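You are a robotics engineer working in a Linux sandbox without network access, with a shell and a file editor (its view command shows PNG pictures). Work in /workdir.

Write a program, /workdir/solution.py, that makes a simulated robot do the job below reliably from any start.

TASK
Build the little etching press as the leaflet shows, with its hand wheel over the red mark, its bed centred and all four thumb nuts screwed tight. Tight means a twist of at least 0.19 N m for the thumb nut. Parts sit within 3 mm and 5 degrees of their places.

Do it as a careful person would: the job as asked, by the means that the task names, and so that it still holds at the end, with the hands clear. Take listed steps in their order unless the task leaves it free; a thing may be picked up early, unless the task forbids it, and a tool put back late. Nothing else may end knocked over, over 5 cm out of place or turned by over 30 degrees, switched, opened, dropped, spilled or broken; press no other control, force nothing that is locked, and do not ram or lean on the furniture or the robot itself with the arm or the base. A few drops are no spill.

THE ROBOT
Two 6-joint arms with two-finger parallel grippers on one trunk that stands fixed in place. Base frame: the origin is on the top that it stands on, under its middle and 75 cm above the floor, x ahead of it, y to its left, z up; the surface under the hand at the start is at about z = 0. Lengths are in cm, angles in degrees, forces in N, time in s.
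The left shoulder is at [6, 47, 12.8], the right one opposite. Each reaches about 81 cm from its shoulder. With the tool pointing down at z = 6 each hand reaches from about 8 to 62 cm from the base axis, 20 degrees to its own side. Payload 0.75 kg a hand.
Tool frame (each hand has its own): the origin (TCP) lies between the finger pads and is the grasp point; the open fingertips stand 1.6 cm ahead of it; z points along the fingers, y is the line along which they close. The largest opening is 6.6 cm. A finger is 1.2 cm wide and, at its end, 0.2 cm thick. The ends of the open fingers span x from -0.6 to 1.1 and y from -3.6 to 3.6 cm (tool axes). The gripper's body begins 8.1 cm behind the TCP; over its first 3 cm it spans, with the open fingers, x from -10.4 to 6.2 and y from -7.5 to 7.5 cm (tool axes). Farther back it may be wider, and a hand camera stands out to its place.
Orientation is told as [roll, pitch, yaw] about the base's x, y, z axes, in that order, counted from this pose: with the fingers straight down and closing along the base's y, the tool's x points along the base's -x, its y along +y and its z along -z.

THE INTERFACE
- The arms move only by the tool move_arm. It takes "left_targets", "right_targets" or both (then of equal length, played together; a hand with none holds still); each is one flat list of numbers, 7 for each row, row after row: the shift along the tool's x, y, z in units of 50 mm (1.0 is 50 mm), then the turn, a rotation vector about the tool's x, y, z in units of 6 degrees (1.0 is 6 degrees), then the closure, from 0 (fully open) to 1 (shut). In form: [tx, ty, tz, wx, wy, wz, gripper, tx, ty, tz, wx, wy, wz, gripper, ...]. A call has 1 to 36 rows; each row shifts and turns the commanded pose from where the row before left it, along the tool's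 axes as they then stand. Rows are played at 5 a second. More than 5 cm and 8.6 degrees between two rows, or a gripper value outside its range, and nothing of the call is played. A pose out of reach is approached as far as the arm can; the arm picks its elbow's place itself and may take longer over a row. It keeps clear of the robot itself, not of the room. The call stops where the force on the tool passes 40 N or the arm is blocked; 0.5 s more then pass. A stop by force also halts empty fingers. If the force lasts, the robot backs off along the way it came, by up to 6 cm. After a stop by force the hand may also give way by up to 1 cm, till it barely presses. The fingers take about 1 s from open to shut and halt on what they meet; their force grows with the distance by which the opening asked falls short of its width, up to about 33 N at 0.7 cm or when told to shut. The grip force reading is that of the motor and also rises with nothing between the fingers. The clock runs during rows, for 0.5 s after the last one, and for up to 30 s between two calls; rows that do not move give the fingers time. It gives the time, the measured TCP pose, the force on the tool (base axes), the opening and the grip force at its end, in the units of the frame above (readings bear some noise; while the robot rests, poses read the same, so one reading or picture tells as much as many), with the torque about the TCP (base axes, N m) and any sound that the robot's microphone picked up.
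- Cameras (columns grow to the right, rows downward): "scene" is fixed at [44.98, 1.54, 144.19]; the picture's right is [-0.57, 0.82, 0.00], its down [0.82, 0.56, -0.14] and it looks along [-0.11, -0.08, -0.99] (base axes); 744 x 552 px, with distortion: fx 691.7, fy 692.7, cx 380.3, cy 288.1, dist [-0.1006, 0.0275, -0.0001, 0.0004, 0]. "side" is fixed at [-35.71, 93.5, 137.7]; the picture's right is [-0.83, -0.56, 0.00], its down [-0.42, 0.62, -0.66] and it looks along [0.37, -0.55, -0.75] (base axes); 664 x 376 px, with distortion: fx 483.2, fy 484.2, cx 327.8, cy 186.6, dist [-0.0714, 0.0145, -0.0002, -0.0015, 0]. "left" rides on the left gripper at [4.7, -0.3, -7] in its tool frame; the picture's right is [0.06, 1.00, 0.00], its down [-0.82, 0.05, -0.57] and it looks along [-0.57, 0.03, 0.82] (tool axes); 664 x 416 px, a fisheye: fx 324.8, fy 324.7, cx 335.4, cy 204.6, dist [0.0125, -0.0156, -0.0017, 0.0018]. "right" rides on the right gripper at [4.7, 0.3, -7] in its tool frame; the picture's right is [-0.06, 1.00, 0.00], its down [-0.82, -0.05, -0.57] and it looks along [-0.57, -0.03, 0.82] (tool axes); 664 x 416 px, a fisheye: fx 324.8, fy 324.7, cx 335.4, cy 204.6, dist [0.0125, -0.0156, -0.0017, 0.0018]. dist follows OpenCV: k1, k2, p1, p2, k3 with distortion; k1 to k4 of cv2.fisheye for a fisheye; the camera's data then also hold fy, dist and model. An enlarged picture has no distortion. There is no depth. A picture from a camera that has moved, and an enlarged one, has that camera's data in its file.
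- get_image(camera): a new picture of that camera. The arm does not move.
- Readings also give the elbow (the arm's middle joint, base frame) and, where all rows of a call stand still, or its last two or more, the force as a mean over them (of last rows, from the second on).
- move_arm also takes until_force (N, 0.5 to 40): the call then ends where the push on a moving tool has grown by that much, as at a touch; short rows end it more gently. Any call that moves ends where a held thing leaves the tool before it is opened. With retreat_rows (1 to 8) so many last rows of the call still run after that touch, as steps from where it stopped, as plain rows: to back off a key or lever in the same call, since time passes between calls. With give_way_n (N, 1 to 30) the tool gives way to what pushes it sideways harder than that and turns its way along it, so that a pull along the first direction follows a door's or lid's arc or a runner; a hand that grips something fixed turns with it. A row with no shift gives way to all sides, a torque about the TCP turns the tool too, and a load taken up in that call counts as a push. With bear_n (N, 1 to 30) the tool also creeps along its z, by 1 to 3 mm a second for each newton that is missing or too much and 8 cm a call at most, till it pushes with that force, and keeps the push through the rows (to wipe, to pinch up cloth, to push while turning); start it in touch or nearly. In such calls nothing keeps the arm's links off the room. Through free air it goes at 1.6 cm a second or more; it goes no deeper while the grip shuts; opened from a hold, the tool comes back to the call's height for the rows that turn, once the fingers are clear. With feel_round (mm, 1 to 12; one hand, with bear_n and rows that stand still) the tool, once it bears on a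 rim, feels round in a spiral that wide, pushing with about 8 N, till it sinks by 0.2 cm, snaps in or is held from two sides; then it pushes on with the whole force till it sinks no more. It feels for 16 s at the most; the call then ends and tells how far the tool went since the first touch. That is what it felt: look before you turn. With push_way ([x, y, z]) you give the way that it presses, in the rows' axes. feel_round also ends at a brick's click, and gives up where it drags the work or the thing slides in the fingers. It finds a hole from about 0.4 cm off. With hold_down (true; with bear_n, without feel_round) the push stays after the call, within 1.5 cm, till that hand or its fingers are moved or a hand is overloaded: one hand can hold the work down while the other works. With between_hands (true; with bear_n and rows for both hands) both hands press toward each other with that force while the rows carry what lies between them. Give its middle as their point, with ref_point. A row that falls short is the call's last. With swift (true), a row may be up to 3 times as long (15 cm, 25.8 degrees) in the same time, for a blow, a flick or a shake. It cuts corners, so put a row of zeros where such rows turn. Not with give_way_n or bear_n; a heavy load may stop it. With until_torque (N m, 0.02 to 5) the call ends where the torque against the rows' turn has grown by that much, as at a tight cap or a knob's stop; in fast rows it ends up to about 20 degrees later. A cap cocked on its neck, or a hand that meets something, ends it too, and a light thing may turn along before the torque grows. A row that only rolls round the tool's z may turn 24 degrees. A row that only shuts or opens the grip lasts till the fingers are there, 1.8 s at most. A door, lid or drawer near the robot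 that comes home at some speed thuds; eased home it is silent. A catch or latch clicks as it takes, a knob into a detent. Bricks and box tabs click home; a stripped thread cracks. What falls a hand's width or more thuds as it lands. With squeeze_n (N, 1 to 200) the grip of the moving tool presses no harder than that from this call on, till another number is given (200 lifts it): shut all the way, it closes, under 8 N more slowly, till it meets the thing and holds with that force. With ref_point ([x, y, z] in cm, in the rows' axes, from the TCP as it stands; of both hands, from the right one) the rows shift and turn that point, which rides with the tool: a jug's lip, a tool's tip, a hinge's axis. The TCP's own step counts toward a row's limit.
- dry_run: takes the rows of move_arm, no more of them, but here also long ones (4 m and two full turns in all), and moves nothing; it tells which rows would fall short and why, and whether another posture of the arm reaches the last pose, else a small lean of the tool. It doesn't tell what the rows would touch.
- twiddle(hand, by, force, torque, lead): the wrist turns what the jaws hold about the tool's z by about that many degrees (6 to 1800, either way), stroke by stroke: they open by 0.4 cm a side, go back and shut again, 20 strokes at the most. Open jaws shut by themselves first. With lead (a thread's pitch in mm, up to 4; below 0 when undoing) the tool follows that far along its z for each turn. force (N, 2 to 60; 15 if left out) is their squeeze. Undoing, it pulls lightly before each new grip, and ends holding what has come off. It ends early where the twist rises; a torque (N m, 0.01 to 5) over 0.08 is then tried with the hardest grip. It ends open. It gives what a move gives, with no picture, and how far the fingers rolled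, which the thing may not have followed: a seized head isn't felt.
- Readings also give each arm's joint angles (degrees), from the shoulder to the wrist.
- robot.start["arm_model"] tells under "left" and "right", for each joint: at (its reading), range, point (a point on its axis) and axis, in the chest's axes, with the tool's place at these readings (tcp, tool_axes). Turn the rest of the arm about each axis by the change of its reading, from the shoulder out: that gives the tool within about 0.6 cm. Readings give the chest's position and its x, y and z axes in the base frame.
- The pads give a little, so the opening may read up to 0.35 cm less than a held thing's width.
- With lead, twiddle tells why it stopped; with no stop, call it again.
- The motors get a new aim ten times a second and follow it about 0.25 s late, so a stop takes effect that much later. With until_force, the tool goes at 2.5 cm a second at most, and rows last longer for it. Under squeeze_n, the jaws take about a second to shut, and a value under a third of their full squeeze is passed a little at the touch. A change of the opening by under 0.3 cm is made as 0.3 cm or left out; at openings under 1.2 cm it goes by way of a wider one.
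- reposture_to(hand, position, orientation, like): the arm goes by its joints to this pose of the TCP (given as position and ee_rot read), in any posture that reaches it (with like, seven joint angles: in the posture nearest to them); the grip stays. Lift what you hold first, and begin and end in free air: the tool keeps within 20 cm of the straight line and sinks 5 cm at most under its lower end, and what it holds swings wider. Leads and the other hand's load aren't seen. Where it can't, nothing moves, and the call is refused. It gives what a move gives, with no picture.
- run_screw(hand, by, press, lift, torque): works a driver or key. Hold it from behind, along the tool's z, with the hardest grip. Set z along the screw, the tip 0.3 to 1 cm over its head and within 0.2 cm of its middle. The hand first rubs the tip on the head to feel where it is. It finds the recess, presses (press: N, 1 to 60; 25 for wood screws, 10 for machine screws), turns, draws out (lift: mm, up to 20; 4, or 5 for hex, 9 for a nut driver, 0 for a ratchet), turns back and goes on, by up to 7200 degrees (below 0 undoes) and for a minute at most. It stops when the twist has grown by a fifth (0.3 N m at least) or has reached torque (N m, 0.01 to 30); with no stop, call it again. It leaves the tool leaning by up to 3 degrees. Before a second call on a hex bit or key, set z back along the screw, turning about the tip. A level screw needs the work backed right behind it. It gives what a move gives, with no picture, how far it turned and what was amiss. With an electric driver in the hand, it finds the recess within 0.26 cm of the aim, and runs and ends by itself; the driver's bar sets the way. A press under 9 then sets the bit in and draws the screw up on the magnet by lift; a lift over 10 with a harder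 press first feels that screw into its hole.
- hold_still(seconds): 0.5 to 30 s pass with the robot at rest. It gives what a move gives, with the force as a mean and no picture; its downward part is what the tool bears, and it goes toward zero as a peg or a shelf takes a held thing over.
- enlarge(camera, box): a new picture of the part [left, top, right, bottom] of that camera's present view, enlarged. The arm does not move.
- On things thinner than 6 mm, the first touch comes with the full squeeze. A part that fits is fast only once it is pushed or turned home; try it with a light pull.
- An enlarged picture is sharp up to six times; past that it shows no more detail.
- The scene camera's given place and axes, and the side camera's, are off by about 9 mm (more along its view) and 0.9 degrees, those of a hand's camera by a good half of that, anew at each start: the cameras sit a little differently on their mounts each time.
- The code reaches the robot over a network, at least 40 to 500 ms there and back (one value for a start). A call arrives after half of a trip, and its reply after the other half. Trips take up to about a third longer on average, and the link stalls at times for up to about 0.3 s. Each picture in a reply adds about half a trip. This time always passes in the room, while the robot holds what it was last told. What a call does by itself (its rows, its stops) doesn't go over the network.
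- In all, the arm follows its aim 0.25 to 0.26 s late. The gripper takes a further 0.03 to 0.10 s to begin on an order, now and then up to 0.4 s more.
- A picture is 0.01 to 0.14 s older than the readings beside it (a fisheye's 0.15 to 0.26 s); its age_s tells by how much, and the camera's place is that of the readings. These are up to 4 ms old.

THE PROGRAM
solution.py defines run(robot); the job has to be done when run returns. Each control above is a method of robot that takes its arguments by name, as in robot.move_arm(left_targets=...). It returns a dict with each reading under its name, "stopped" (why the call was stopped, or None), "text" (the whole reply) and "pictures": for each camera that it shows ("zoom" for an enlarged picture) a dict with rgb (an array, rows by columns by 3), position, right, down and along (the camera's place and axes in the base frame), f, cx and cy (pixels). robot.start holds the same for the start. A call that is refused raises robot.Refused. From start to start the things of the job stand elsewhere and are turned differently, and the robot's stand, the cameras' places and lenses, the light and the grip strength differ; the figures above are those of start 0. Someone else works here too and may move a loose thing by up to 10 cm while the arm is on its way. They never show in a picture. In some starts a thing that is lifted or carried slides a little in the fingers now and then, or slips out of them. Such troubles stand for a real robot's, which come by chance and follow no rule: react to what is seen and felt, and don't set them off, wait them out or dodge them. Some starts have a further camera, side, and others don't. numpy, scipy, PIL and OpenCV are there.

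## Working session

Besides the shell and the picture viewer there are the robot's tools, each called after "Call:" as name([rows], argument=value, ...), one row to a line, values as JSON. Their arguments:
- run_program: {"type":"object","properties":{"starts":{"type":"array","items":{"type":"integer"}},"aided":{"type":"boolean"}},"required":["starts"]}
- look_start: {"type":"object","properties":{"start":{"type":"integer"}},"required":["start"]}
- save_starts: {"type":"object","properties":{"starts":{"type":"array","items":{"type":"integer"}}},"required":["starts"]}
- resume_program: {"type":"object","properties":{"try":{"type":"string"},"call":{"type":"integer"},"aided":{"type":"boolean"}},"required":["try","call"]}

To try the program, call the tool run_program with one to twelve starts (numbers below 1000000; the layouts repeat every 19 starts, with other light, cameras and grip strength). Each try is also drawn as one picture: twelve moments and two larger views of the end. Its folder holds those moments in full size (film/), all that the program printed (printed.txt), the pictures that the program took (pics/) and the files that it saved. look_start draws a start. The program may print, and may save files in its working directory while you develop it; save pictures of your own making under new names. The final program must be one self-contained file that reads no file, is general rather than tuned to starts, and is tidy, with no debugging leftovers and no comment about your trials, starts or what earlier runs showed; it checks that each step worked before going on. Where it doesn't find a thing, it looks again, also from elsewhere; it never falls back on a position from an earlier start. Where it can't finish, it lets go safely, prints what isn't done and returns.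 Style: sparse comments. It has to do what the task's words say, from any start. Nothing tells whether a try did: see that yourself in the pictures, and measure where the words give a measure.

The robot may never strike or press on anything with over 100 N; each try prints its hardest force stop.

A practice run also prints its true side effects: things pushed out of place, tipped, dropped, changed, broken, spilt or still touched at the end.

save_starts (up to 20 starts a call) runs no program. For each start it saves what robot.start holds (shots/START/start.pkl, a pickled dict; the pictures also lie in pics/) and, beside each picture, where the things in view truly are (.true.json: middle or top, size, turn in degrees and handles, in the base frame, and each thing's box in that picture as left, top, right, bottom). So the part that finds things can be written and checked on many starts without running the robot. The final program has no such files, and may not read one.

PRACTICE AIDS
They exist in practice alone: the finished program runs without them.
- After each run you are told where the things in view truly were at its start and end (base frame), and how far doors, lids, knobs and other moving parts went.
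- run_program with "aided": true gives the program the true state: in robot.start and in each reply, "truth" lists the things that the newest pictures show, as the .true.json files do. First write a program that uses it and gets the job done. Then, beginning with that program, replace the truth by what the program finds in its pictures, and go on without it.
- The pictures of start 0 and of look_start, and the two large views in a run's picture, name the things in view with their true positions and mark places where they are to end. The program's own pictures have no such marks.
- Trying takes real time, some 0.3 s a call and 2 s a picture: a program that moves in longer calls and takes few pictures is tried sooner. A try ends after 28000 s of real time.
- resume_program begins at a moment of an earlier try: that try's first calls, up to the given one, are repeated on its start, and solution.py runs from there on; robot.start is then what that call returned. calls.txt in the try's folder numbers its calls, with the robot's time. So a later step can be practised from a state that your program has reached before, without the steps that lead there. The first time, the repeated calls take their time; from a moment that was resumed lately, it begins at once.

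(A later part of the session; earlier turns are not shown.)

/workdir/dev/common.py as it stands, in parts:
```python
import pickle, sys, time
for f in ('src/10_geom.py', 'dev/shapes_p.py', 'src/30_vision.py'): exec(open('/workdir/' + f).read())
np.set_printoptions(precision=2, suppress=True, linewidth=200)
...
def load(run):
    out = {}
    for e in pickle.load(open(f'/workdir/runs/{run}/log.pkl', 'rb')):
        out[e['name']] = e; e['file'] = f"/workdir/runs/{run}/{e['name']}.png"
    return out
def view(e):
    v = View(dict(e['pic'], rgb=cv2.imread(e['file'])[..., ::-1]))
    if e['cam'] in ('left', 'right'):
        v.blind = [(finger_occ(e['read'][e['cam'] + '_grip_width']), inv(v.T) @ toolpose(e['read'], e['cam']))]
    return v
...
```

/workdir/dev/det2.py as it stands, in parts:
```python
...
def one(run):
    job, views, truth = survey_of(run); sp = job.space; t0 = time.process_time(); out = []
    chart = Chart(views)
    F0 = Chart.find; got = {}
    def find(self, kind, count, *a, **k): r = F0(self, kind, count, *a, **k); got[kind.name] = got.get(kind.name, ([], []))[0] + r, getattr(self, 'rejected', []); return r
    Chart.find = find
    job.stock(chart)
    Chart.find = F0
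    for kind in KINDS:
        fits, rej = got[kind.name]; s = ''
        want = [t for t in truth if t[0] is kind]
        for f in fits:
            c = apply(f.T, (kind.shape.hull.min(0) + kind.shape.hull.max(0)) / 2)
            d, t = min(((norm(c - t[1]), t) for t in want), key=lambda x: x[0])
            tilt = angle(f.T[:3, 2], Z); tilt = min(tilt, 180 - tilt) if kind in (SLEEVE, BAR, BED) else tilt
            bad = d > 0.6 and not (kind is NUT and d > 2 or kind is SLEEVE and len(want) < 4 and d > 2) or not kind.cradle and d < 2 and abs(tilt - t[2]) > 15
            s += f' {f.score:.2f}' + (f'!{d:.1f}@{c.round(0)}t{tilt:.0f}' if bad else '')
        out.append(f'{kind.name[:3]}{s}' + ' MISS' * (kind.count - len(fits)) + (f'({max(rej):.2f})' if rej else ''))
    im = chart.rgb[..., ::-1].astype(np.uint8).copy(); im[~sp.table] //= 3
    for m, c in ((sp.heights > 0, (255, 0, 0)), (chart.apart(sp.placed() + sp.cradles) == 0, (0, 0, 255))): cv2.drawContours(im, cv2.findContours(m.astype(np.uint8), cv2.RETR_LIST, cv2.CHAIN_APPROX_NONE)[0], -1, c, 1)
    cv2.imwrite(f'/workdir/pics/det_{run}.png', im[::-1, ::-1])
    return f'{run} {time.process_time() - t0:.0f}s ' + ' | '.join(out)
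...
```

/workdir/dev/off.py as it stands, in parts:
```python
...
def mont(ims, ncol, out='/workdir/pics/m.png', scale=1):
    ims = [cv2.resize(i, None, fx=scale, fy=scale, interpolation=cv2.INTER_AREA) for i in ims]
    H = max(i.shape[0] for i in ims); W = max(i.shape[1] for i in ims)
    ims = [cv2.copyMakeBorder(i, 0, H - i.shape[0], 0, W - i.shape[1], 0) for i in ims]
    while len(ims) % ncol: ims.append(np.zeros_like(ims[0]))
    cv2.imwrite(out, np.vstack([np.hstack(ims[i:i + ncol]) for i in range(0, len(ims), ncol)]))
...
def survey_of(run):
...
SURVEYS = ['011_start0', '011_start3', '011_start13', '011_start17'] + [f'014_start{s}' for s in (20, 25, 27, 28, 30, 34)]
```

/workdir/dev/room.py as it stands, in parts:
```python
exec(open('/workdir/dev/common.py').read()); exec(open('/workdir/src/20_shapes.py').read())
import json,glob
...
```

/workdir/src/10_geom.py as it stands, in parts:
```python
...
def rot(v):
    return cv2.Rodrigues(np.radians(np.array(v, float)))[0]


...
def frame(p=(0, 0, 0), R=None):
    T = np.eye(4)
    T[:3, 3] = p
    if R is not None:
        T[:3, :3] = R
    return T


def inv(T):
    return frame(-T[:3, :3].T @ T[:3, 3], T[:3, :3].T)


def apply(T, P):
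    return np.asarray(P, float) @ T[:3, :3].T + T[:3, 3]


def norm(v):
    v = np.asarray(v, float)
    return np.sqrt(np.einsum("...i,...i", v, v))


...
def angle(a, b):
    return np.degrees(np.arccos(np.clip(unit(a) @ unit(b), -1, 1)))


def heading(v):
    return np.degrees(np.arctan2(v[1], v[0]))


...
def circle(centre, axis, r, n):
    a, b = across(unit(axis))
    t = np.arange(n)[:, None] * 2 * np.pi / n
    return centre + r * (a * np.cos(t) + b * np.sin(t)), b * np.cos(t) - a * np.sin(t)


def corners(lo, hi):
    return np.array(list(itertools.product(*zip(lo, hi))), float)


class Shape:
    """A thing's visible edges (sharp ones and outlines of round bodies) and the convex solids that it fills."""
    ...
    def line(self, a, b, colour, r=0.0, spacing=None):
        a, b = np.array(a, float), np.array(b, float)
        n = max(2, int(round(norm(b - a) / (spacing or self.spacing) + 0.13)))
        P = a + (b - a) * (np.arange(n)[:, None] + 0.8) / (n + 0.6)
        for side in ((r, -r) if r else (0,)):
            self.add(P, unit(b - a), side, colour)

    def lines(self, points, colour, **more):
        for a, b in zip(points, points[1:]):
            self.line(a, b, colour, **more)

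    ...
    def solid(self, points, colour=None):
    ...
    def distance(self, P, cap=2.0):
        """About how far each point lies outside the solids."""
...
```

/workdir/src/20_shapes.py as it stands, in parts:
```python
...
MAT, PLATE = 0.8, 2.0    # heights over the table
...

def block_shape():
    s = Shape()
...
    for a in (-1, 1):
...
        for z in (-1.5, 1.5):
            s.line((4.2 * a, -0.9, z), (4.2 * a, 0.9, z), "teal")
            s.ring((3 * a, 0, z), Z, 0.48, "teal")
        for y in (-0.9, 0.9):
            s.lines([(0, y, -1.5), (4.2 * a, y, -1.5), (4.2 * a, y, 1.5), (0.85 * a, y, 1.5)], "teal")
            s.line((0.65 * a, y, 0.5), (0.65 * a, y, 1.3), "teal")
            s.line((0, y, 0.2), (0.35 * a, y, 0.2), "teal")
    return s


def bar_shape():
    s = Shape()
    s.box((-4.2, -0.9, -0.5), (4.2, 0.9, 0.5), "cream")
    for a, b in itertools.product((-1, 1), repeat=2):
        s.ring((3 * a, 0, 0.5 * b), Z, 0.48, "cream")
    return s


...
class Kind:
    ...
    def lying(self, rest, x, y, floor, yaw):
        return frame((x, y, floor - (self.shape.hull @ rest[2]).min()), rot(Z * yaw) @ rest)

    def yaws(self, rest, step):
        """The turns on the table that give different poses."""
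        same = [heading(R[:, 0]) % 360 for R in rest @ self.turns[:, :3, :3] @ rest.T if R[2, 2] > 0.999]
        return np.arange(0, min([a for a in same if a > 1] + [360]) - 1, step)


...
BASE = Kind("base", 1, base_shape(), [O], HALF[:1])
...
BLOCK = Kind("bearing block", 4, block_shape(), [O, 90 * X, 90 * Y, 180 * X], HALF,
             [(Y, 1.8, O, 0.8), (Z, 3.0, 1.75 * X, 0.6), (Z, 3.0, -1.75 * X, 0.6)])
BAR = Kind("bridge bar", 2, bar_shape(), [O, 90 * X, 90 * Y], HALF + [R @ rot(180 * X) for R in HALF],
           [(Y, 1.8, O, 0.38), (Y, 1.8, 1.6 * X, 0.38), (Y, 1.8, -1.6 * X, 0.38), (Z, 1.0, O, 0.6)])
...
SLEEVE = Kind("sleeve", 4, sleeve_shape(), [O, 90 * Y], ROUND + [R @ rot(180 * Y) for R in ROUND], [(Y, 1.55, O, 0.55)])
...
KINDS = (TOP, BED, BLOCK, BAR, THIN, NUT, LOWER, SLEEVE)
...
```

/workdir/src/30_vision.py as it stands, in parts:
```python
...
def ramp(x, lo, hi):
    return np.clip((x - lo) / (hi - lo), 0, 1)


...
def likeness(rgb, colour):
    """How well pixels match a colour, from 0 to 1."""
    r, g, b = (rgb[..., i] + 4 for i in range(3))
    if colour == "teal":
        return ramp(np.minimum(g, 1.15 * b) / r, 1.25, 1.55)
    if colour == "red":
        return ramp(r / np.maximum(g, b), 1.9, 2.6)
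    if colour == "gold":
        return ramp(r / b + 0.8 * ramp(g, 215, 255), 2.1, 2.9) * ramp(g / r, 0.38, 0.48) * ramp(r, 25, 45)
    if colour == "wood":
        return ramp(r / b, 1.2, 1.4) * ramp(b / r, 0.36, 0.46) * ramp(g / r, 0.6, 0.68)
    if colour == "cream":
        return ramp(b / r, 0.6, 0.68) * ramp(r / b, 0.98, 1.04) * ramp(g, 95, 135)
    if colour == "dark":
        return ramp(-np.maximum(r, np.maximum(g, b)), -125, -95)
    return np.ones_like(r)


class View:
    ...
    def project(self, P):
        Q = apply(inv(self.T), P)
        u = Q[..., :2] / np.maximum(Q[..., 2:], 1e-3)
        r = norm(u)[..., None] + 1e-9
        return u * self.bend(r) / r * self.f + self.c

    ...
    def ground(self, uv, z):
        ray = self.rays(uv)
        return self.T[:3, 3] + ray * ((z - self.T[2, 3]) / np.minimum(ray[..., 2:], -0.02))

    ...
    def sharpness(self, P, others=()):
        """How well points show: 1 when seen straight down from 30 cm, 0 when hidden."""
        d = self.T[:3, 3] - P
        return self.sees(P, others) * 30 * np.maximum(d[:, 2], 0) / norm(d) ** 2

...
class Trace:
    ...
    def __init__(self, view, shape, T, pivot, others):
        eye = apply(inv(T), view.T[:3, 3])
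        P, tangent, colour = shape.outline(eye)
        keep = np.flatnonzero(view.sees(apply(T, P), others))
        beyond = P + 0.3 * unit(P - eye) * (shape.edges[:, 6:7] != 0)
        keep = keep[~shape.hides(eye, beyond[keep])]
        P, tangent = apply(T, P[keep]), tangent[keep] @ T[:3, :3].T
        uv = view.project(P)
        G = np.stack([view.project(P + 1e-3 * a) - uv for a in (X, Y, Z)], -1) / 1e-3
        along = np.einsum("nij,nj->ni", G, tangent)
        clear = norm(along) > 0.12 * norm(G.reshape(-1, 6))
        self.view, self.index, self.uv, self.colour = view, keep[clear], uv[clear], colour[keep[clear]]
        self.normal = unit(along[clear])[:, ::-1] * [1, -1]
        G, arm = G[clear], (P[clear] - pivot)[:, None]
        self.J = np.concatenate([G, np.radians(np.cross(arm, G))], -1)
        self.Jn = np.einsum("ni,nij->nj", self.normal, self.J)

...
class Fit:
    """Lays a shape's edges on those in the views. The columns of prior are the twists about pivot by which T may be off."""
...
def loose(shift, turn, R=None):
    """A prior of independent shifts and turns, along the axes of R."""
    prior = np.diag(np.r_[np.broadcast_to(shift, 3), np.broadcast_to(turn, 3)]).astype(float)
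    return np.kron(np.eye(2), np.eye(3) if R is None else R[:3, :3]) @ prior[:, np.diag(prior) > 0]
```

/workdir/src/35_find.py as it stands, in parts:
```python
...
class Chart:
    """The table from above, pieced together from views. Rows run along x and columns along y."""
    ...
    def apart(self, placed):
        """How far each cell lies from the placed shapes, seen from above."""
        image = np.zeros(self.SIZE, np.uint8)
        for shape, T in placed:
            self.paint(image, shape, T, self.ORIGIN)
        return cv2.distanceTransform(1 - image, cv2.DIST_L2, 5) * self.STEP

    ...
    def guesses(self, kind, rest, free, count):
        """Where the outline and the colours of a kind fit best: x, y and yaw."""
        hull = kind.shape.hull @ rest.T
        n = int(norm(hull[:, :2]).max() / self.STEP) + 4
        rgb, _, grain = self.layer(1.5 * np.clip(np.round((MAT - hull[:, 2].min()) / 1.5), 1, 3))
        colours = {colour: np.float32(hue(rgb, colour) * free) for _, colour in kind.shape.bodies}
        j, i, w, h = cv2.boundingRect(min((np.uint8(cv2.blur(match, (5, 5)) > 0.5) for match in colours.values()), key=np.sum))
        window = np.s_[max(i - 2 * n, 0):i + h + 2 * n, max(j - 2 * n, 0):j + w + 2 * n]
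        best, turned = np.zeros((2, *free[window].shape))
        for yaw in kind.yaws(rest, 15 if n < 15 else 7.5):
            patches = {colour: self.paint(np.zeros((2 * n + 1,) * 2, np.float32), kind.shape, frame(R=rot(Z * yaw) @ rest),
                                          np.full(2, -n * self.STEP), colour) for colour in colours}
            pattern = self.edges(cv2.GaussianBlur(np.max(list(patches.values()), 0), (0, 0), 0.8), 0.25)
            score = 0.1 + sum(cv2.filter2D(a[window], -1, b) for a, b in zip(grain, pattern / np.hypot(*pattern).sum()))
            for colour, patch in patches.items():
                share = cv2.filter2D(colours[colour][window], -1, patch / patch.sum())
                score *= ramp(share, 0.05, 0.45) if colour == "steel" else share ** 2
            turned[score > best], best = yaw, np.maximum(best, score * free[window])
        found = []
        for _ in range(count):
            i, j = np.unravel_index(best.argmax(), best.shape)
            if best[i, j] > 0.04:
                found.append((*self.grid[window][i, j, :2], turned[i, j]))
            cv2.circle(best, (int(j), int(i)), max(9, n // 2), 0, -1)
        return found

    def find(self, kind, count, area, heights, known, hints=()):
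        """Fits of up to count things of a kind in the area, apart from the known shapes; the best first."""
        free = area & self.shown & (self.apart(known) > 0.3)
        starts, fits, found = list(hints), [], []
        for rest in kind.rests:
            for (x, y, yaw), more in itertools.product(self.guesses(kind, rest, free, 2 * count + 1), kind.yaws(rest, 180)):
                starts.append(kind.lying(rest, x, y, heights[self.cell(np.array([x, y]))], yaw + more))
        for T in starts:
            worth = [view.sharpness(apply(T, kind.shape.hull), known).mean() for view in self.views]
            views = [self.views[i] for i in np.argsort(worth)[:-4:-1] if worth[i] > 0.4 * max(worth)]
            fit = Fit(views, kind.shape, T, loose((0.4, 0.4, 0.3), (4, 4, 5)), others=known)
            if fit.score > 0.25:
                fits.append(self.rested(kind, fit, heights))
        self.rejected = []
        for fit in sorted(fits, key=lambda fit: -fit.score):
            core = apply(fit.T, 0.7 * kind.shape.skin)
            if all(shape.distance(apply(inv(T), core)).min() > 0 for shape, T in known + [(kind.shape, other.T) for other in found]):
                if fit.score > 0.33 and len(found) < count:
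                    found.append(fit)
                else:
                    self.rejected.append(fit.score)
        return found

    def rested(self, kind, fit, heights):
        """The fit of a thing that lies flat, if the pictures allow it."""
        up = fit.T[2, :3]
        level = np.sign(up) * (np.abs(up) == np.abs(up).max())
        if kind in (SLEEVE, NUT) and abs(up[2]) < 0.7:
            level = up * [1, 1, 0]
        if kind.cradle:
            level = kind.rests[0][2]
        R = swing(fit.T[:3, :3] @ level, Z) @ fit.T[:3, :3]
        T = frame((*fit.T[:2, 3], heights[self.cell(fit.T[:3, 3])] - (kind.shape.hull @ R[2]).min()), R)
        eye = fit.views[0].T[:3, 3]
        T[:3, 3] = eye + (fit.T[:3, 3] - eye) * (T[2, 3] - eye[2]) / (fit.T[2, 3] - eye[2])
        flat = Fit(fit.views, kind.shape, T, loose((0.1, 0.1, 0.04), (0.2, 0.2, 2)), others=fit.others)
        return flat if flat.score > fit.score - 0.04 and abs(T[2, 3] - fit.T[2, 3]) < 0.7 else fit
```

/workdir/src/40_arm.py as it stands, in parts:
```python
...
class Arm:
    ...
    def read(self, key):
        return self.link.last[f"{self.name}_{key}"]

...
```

View /workdir/pics/m.png

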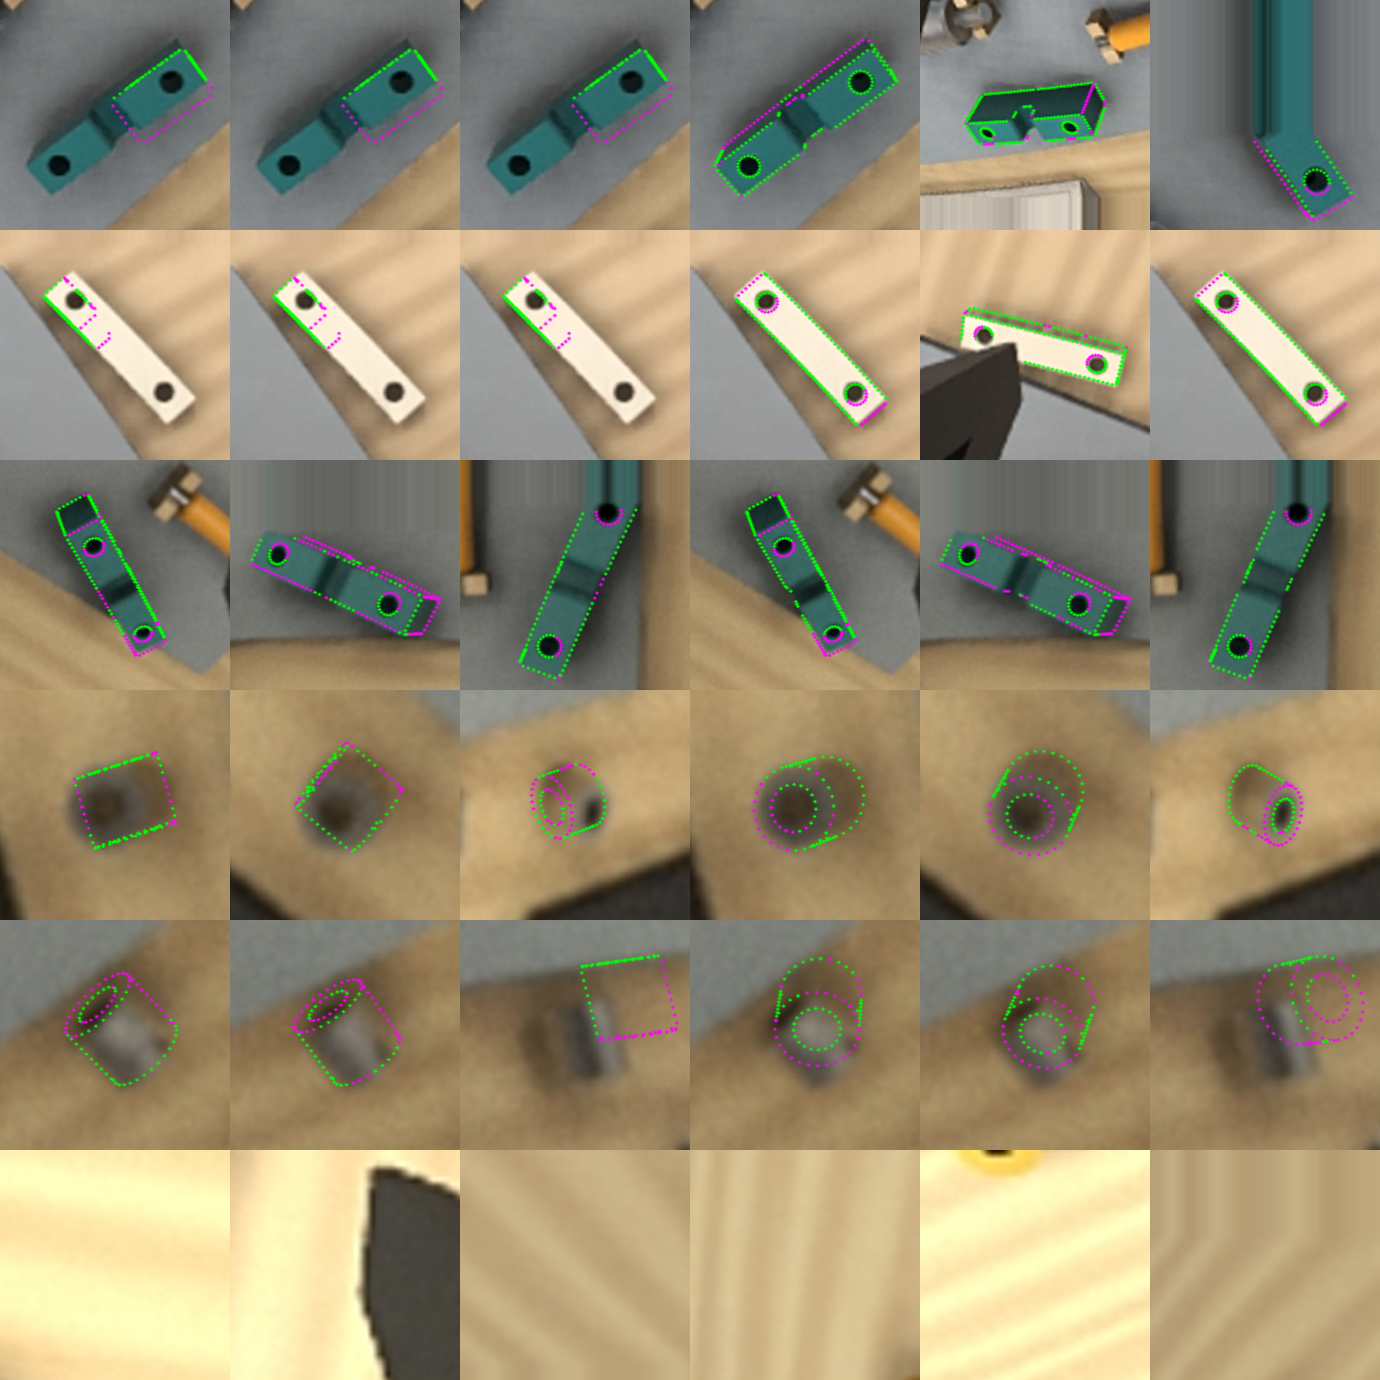

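```bash
cd /workdir && cat > dev/rol5.py <<'EOF'
exec(open('/workdir/dev/off.py').read())
ims = []; n = {}
for f in sorted(glob.glob('/workdir/runs/011_start3/v*_refind.pkl') + glob.glob('/workdir/runs/011_start0/v*_refind.pkl')):
    d = pickle.load(open(f, 'rb')); T = d['fits'][0]['T']; kind = [k for k in KINDS if k.name == d['fits'][0]['kind']][0]
    if kind not in (BLOCK, BAR, SLEEVE) or angle(T[:3, 2], Z) > 3 or n.get(kind, 0) >= (4 if kind is SLEEVE else 2): continue
    vs = [v for v in map(unpack, d['views']) if not v.fisheye]
    if not vs: continue
    n[kind] = n.get(kind, 0) + 1; v = vs[0]; eye = v.T[:3, 3]; h = kind.shape.hull[:, 2].max()
    z = h + MAT * (T[2, 3] - h > .4); z0 = T[2, 3]
    top = apply(T, h * Z); top = eye + (top - eye) * (z + h - eye[2]) / (top[2] - eye[2])
    T = frame(top, rot(Z * heading(T[:3, 0])))
    k, L, W = (200, 1.3, 1.3) if kind is SLEEVE else (116, 4.5, 1.12)
    g = np.dstack([*np.meshgrid(np.arange(-L, L, 1 / k), np.arange(-W, W, 1 / k))]); g = np.dstack([g, 0 * g[..., 0]])
    uv = v.project(apply(T, g)).astype(np.float32)
    im = cv2.remap(np.ascontiguousarray(v.rgb[..., ::-1]), uv[..., 0], uv[..., 1], cv2.INTER_CUBIC)
    E = kind.shape.edges
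    for p in E[np.abs(E[:, 2] - h) < .01]: cv2.circle(im, (int((p[0] + L) * k * 16), int((p[1] + W) * k * 16)), 20, (0, 0, 255), -1, cv2.LINE_AA, 4)
    print(f[-28:], kind.name, z0, z, apply(inv(T), eye)); ims.append((kind, im))
A = np.vstack([im for k, im in ims if k is not SLEEVE]); B = [im for k, im in ims if k is SLEEVE]
B = np.vstack([np.hstack([cv2.resize(b, (260, 260)) for b in (B * 2)[i:i + 1]]) for i in range(4)])
mont([A, B], 2); im = cv2.imread('/workdir/pics/m.png'); cv2.imwrite('/workdir/pics/m.png', im[:, :A.shape[1] + 260])
EOF
python3 dev/rol5.py
```

```text
/011_start0/v0075_refind.pkl bearing block 2.165394354502342 2.3 [ 3.49 -0.6  12.71]
/011_start0/v0099_refind.pkl bearing block 2.2959095045235567 2.3 [ 3.43  0.34 12.46]
/011_start3/v0218_refind.pkl sleeve 0.653094649891856 0.7 [-0.01 -1.69 14.07]
/011_start3/v0238_refind.pkl sleeve 0.7004876028686484 0.7 [-0.05 -3.37 13.98]
/011_start3/v0257_refind.pkl sleeve 0.7389423371782162 0.7 [ 1.15 -4.7  13.35]
/011_start3/v0296_refind.pkl sleeve 1.5225740132327843 1.5 [-7.03  1.23 10.92]
/011_start3/v0667_refind.pkl bridge bar 1.3161048253353482 1.3 [ 4.58  0.76 13.11]
/011_start3/v0684_refind.pkl bridge bar 0.45808867663325264 0.5 [-3.28  0.42 13.47]
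```

View /workdir/pics/m.png

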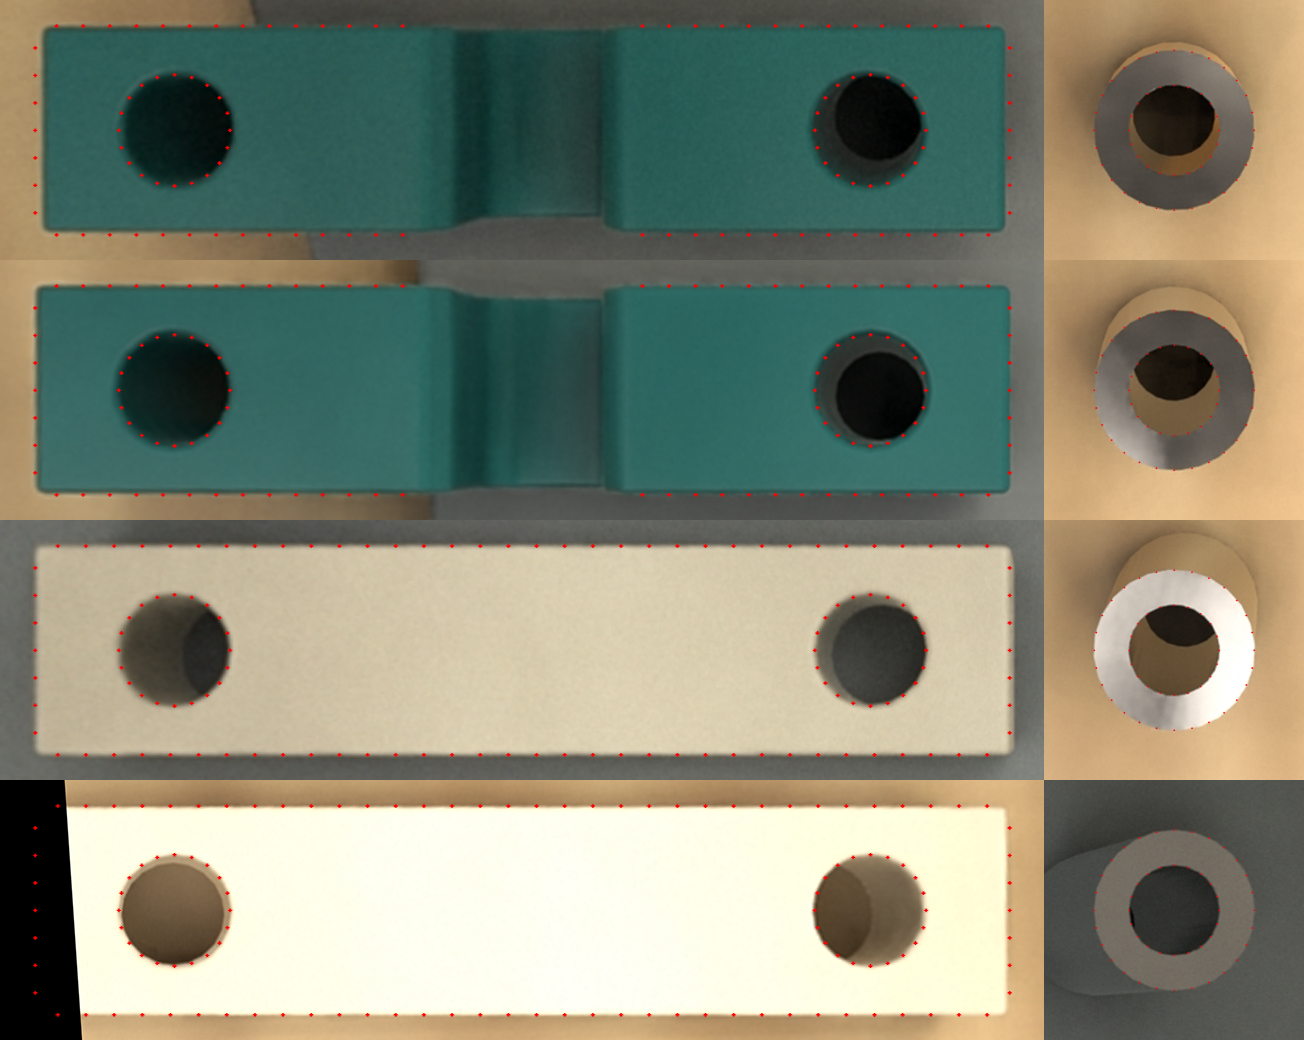

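```bash
cd /workdir && python3 - <<'EOF'
p='src/20_shapes.py'; s=open(p).read()
a=s.index('def block_shape'); b=s.index('def bar_shape')
s=s[:a]+'''def block_shape():
    s = Shape()
    s.solid(corners((-4.2, -0.9, -1.5), (4.2, 0.9, 0.2)), "teal")
    for a in (-1, 1):
        s.solid(corners((0.65 * a, -0.9, -1.5), (4.2 * a, 0.9, 1.5)), "teal")
        s.line((0.66 * a, -0.88, 1.35), (0.66 * a, 0.88, 1.35), "teal")
        for z in (-1.485, 1.485):
            s.line((4.185 * a, -0.88, z), (4.185 * a, 0.88, z), "teal")
            s.ring((3 * a, 0, z), Z, 0.49, "teal")
        for y in (-0.885, 0.885):
            s.lines([(0, y, -1.485), (4.185 * a, y, -1.485), (4.185 * a, y, 1.485), (0.85 * a, y, 1.485)], "teal")
            s.line((0.65 * a, y, 0.5), (0.65 * a, y, 1.3), "teal")
            s.line((0, y, 0.2), (0.35 * a, y, 0.2), "teal")
    return s


'''+s[b:]
open(p,'w').write(s)
p='src/30_vision.py'; s=open(p).read()
s=s.replace("ramp(r / b, 0.98, 1.04) * ramp(g, 95, 135)","ramp(r / b + 0.1 * ramp(g, 235, 255), 0.98, 1.04) * ramp(g, 95, 135)")
s=s.replace('''        clear = norm(along) > 0.12 * norm(G.reshape(-1, 6))
''','''        scale = norm(G.reshape(-1, 6))
        clear = np.flatnonzero(norm(along) > 0.12 * scale)
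        if len(clear):    # edges that fall together in the picture count once
            cell = np.floor(uv[clear] / (0.5 * shape.spacing * scale.mean())).astype(int)
            way = np.floor(np.arctan2(along[clear, 1], along[clear, 0]) * 4 / np.pi).astype(int) % 4
            clear = clear[np.sort(np.unique((cell[:, 0] * 4096 + cell[:, 1]) * 4 + way, return_index=True)[1])]
''')
open(p,'w').write(s)
p='src/35_find.py'; s=open(p).read()
s=s.replace('score *= ramp(share, 0.05, 0.45) if colour == "steel" else share ** 2','score *= 0.35 + 0.65 * ramp(share, 0, 0.4) if colour == "steel" else share ** 2')
a=s.index('    def find('); b=s.index('    def rested(')
s=s[:a]+'''    def find(self, kind, count, area, heights, known, hints=()):
        """Fits of up to count things of a kind in the area, apart from the known shapes; the likeliest first."""
        free = area & self.shown & (self.apart(known) > 0.3)
        starts, fits, found = list(hints), [], []
        for rest in kind.rests:
            many = 2 * count + (7 if kind is SLEEVE and not hints else 1)
            for (x, y, yaw), more in itertools.product(self.guesses(kind, rest, free, many), kind.yaws(rest, 180)):
                starts.append(kind.lying(rest, x, y, heights[self.cell(np.array([x, y]))], yaw + more))
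        for T in starts:
            ring = circle(T[:3, 3] * [1, 1, 0] + 2.2 * Z, Z, 0.5 * norm(kind.shape.hull).max(), 8)[0]
            worth = [view.sharpness(ring, known).mean() for view in self.views]
            views = [self.views[i] for i in np.argsort(worth)[:-4:-1] if worth[i] > 0.35 * max(worth)]
            fit = Fit(views, kind.shape, T, loose((0.4, 0.4, 0.3), (4, 4, 5)), others=known)
            if fit.score > 0.25:
                fits += [fit, self.rested(kind, fit, heights)]
        for fit in fits:
            fit.worth = fit.score * fit.count / (fit.count + 12) - self.oddness(kind, fit.T, heights)
            fit.worth += 0.03 * any(abs(fit.T[2, :3] @ T[2, :3] - 1) < 0.02 and fit.T[:3, 1] @ T[:3, 1] > 0.9 for T in hints[:1])
        self.rejected = []
        for fit in sorted(fits, key=lambda fit: -fit.worth):
            core = apply(fit.T, 0.7 * kind.shape.skin)
            if all(shape.distance(apply(inv(T), core)).min() > 0 for shape, T in known + [(kind.shape, other.T) for other in found]):
                if fit.worth > 0.3 and len(found) < count:
                    found.append(fit)
                else:
                    self.rejected.append(fit.worth)
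        return found

    def oddness(self, kind, T, heights):
        """How unlikely a pose is for a thing at rest."""
        P = apply(T, kind.shape.skin)
        floors = heights[self.cell(P[:, None] + circle(O, Z, 0.4, 4)[0])]
        afloat, sunk = (P[:, 2] - floors.max(1)).min(), (floors.min(1) - P[:, 2]).max()
        small = norm(kind.shape.hull).max() < 2
        skew = small * min(np.abs(angle(T[:3, 2], Z) - [0, 90, 180])) / 10
        tall = kind in (BLOCK, BAR) and abs(T[2, 0]) > 0.7
        return np.clip(0.25 * (max(afloat, sunk) - 0.1), 0, 0.12) + 0.02 * (angle(T[:3, 2], Z) > 3) + min(0.04 * skew, 0.08) + 0.08 * tall

'''+s[b:]
a=s.index('        flat = Fit(fit.views')
s=s[:a]+'''        return Fit(fit.views, kind.shape, T, loose((0.1, 0.1, 0.04), (0.2, 0.2, 2)), others=fit.others)
'''
s=s.replace('"""The fit of a thing that lies flat, if the pictures allow it."""','"""The nearest fit in which the thing lies flat."""')
open(p,'w').write(s)
p='dev/det2.py'; s=open(p).read()
s=s.replace("f' {f.score:.2f}'","f' {f.worth:.2f}'")
open(p,'w').write(s)
EOF
time python3 dev/det2.py
```

```text
011_start0 25s top 0.54 | bed 0.52(0.19) | bea 0.56 0.45 0.40 0.39 | bri 0.50 0.50(0.11) | thi 0.60 0.58 | thu 0.69 0.59 0.57 0.49 | low 0.41 | sle 0.56 0.54 0.49 0.41(0.29)
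011_start3 23s top 0.54 | bed 0.67(0.21) | bea 0.56 0.54 0.51 0.44 | bri 0.67 0.66(0.51) | thi 0.69 0.65 | thu 0.60 0.59 0.55 0.51 | low 0.44 | sle 0.66 0.49 0.48 0.40!0.6@[ 21. -33.   1.]t1(0.35)
011_start13 25s top 0.51 | bed 0.67(0.13) | bea 0.69 0.59 0.57 0.53 | bri 0.69 0.67(0.25) | thi 0.59 0.59 | thu 0.61 0.58 0.51 0.42 | low 0.45 | sle 0.61 0.52 0.48 0.47(0.26)
011_start17 25s top 0.41 | bed 0.72 | bea 0.65 0.62 0.61 0.52 | bri 0.77 0.66(0.21) | thi 0.71 0.68 | thu 0.69 0.54 0.54 0.52 | low 0.62(0.29) | sle 0.55 0.54!0.3@[ 19. -44.   1.]t90 0.37!17.6@[ 41. -15.   2.]t86 0.37!0.6@[ 51. -29.   1.]t1(0.27)
014_start20 24s top 0.42 | bed 0.65 | bea 0.53 0.52 0.52 0.48 | bri 0.66 0.57(0.35) | thi 0.57 0.57 | thu 0.51 0.49 0.48 0.46 | low 0.49 | sle 0.63 0.51 0.51 0.50!0.7@[ 18. -42.   0.]t0(0.35)
014_start25 23s top 0.50 | bed 0.66(0.16) | bea 0.55 0.53 0.53 0.50 | bri 0.66 0.60(0.30) | thi 0.71 0.64 | thu 0.66 0.65 0.58 0.56 | low 0.47 | sle 0.55 0.51 0.51 0.51(0.27)
014_start27 25s top 0.45 | bed 0.61 | bea 0.69 0.67 0.65 0.57 | bri 0.75 0.65(0.33) | thi 0.73 0.62 | thu 0.55 0.52 0.51 0.42 | low 0.57(0.23) | sle 0.55 0.53 0.52 0.41(0.26)
014_start28 25s top 0.47 | bed 0.55(0.21) | bea 0.46 0.46 0.41 0.36!0.7@[28. 12.  2.]t171 | bri 0.61 0.50 | thi 0.44!0.7@[37. 32.  3.]t1 0.36 | thu 0.56 0.43 0.35 MISS | low 0.47 | sle 0.51!0.7@[ 18. -42.   1.]t2 0.50 0.47 0.42(0.33)
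014_start30 25s top 0.44 | bed 0.52(0.24) | bea 0.71 0.60 0.53 0.52 | bri 0.76 0.70(0.33) | thi 0.65 0.64 | thu 0.69 0.60 0.55 0.54 | low 0.48 | sle 0.51 0.51 0.50 0.48(0.47)
014_start34 26s top 0.59 | bed 0.64 | bea 0.74 0.63 0.63 0.40 | bri 0.71 0.61(0.22) | thi 0.73 0.72 | thu 0.69 0.63 0.55 0.51 | low 0.58 | sle 0.63 0.55 0.50 0.44(0.28)
real	2m6.481s
user	4m9.760s
sys	0m0.446s
```

```bash
cd /workdir && python3 dev/det3.py 17 sleeve 20 -38.4 17 sleeve 41 -15 28 nut 12 -25 30 sleeve 25 26 2>&1 | cut -c1-260; python3 - <<'EOF'
exec(open('/workdir/dev/off.py').read())
job, views, truth = survey_of('014_start28'); c = Chart(views)
for p in ((12, -25.5),):
    i, j = c.cell(np.array(p)); print(c.rgb[i, j - 14:j + 15:2].astype(int).T)
EOF
```

```text
011_start17 sleeve truth [ 19.74 -38.28   0.7 ] 90 | 0.60 n217 v3 [ 19.93 -38.07   0.81] t90 | 0.55 n220 v3 [ 18.93 -43.7    0.7 ] t0 | 0.46 n222 v3 [ 19.79 -38.12   0.69] t0
011_start17 sleeve truth [ 50.82 -29.32   0.7 ] 90 | 0.42 n166 v3 [ 42.92 -15.93   1.6 ] t90 | 0.38 n187 v3 [ 39.09 -16.29   1.6 ] t90 | 0.36 n156 v3 [ 41.28 -14.56   1.6 ] t90
014_start28 nut truth [ 46.86 -17.36   1.7 ] 0
014_start30 sleeve truth [29.5   2.79  1.5 ] 0 | 0.47 n224 v3 [25.24 25.83  1.61] t90 | 0.37 n222 v3 [25.34 25.98  1.5 ] t0 | 0.34 n210 v3 [26.78 25.89  1.59] t90
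[[236 221 207 199 189 187 191 196 209 226 239 247 249 253 253]
 [208 193 182 173 159 155 159 168 183 199 210 217 220 226 228]
 [154 141 132 125 108 102 108 120 135 147 156 161 164 168 169]]
```

View /workdir/pics/m.png

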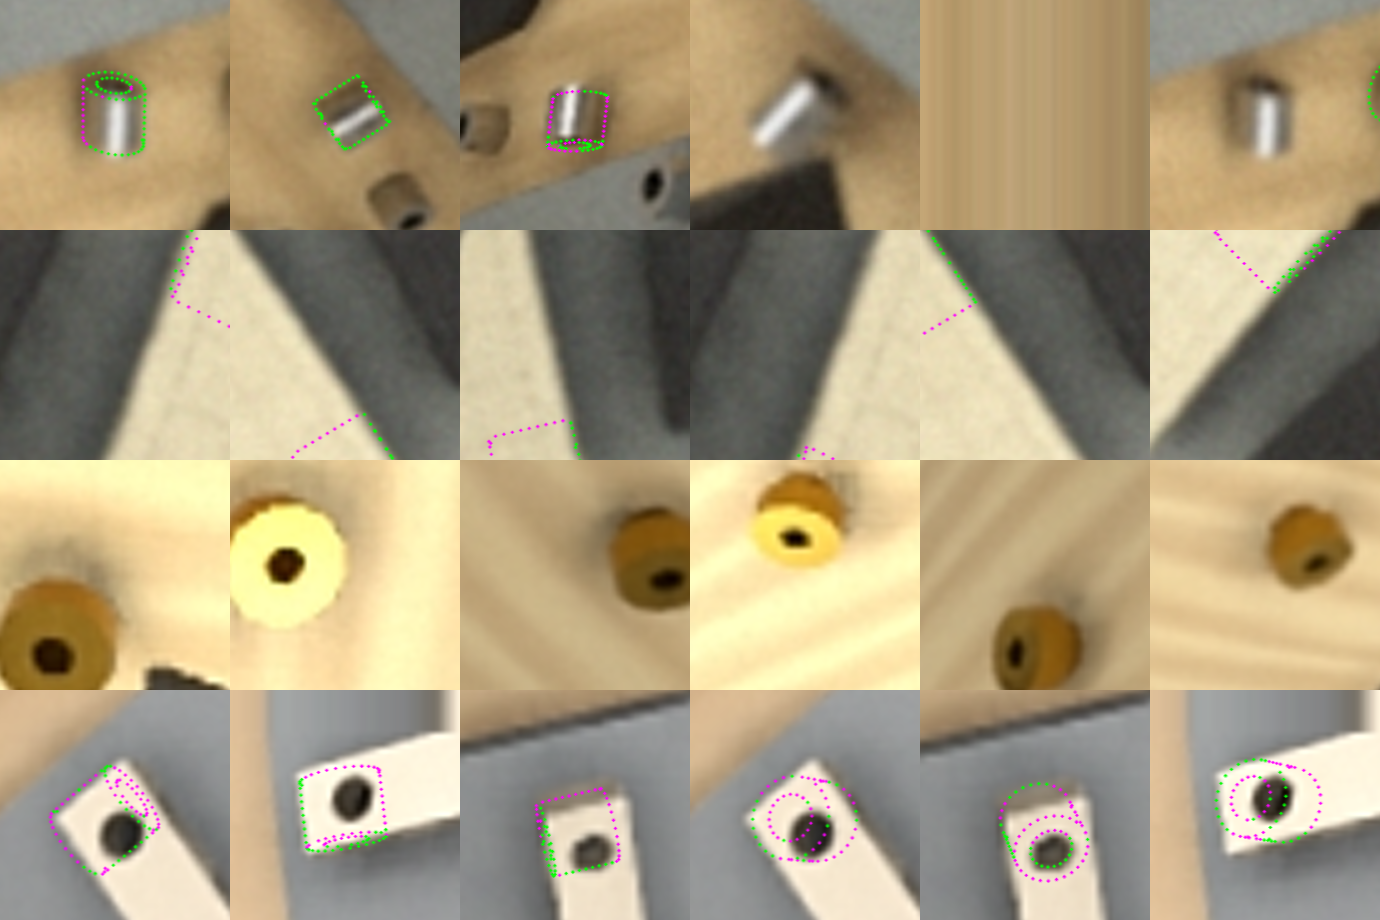

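```bash
cd /workdir && cat > dev/det4.py <<'EOF'
exec(open('/workdir/dev/off.py').read())
ims = []
for run in SURVEYS:
    job, views, truth = survey_of(run); sp = job.space; chart = Chart(views)
    sp.table, mat = chart.ground(sp.B)
    known = [(BASE.shape, sp.B)]
    d = pickle.load(open(sorted(glob.glob(f'/workdir/runs/{run}/ck*.pkl'))[0], 'rb'))
    free = sp.table & chart.shown & (chart.apart(known) > .3) & (chart.grid[..., 0] > -1)
    for k, c, t in truth:
        if k is not SLEEVE: free &= norm(chart.grid - c * [1, 1, 0]) > norm(k.shape.hull).max() + 1
    G = [np.array(chart.guesses(SLEEVE, rest, free, 30)) for rest in SLEEVE.rests]; s = run
    for k, c, t in truth:
        if k is SLEEVE: s += f' | {c[:2].round(0)} t{t} f{int(free[chart.cell(c)])} ' + ' '.join(str((list(np.flatnonzero(norm(g[:, :2] - c[:2]) < 1.2)) + [-1])[0]) for g in G)
    print(s)
    if run in ('011_start17', '014_start28'): im = chart.rgb[..., ::-1].astype(np.uint8); im[~sp.table] //= 3; ims.append(im[::-1, ::-1][:, 350:])
mont(ims, 2, scale=1.4)
EOF
python3 dev/det4.py
```

```text
011_start0 | [ 19. -24.] t0 f1 1 1 | [ 20. -12.] t0 f1 0 0 | [ 19. -53.] t0 f1 2 2 | [ 19. -40.] t0 f1 4 9
011_start3 | [46.  2.] t0 f1 1 4 | [ 48. -30.] t0 f0 -1 -1 | [  7. -32.] t0 f1 0 0 | [ 20. -32.] t90 f1 2 1
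011_start13 | [ 36. -45.] t0 f1 1 1 | [ 14. -22.] t0 f1 3 11 | [ 18. -45.] t0 f1 0 0 | [ 14. -37.] t0 f1 2 3
011_start17 | [ 23. -32.] t0 f1 0 0 | [ 51. -29.] t90 f1 2 2 | [ 19. -44.] t0 f1 1 1 | [ 20. -38.] t90 f1 13 10
014_start20 | [ 49. -40.] t0 f0 -1 -1 | [18. -9.] t0 f1 0 0 | [ 25. -40.] t0 f1 1 1 | [ 18. -42.] t0 f1 2 2
014_start25 | [ 28. -21.] t0 f0 -1 -1 | [ 46. -28.] t0 f0 -1 -1 | [ 26. -42.] t0 f1 1 1 | [  7. -35.] t0 f1 0 0
014_start27 | [19. -9.] t0 f1 0 0 | [ 19. -16.] t0 f1 1 1 | [ 24. -46.] t0 f1 3 2 | [ 18. -50.] t0 f1 2 3
014_start28 | [ 49. -23.] t0 f1 3 1 | [ 20. -23.] t0 f0 2 3 | [ 19. -42.] t0 f1 0 2 | [ 19. -33.] t0 f1 1 0
014_start30 | [29.  3.] t0 f1 3 4 | [ 48. -22.] t0 f1 2 2 | [ 23. -50.] t0 f1 1 1 | [ 18. -47.] t0 f1 0 0
014_start34 | [ 41. -31.] t0 f0 -1 -1 | [40. -9.] t0 f1 2 2 | [ 19. -50.] t0 f1 0 0 | [ 13. -35.] t0 f1 1 1
```

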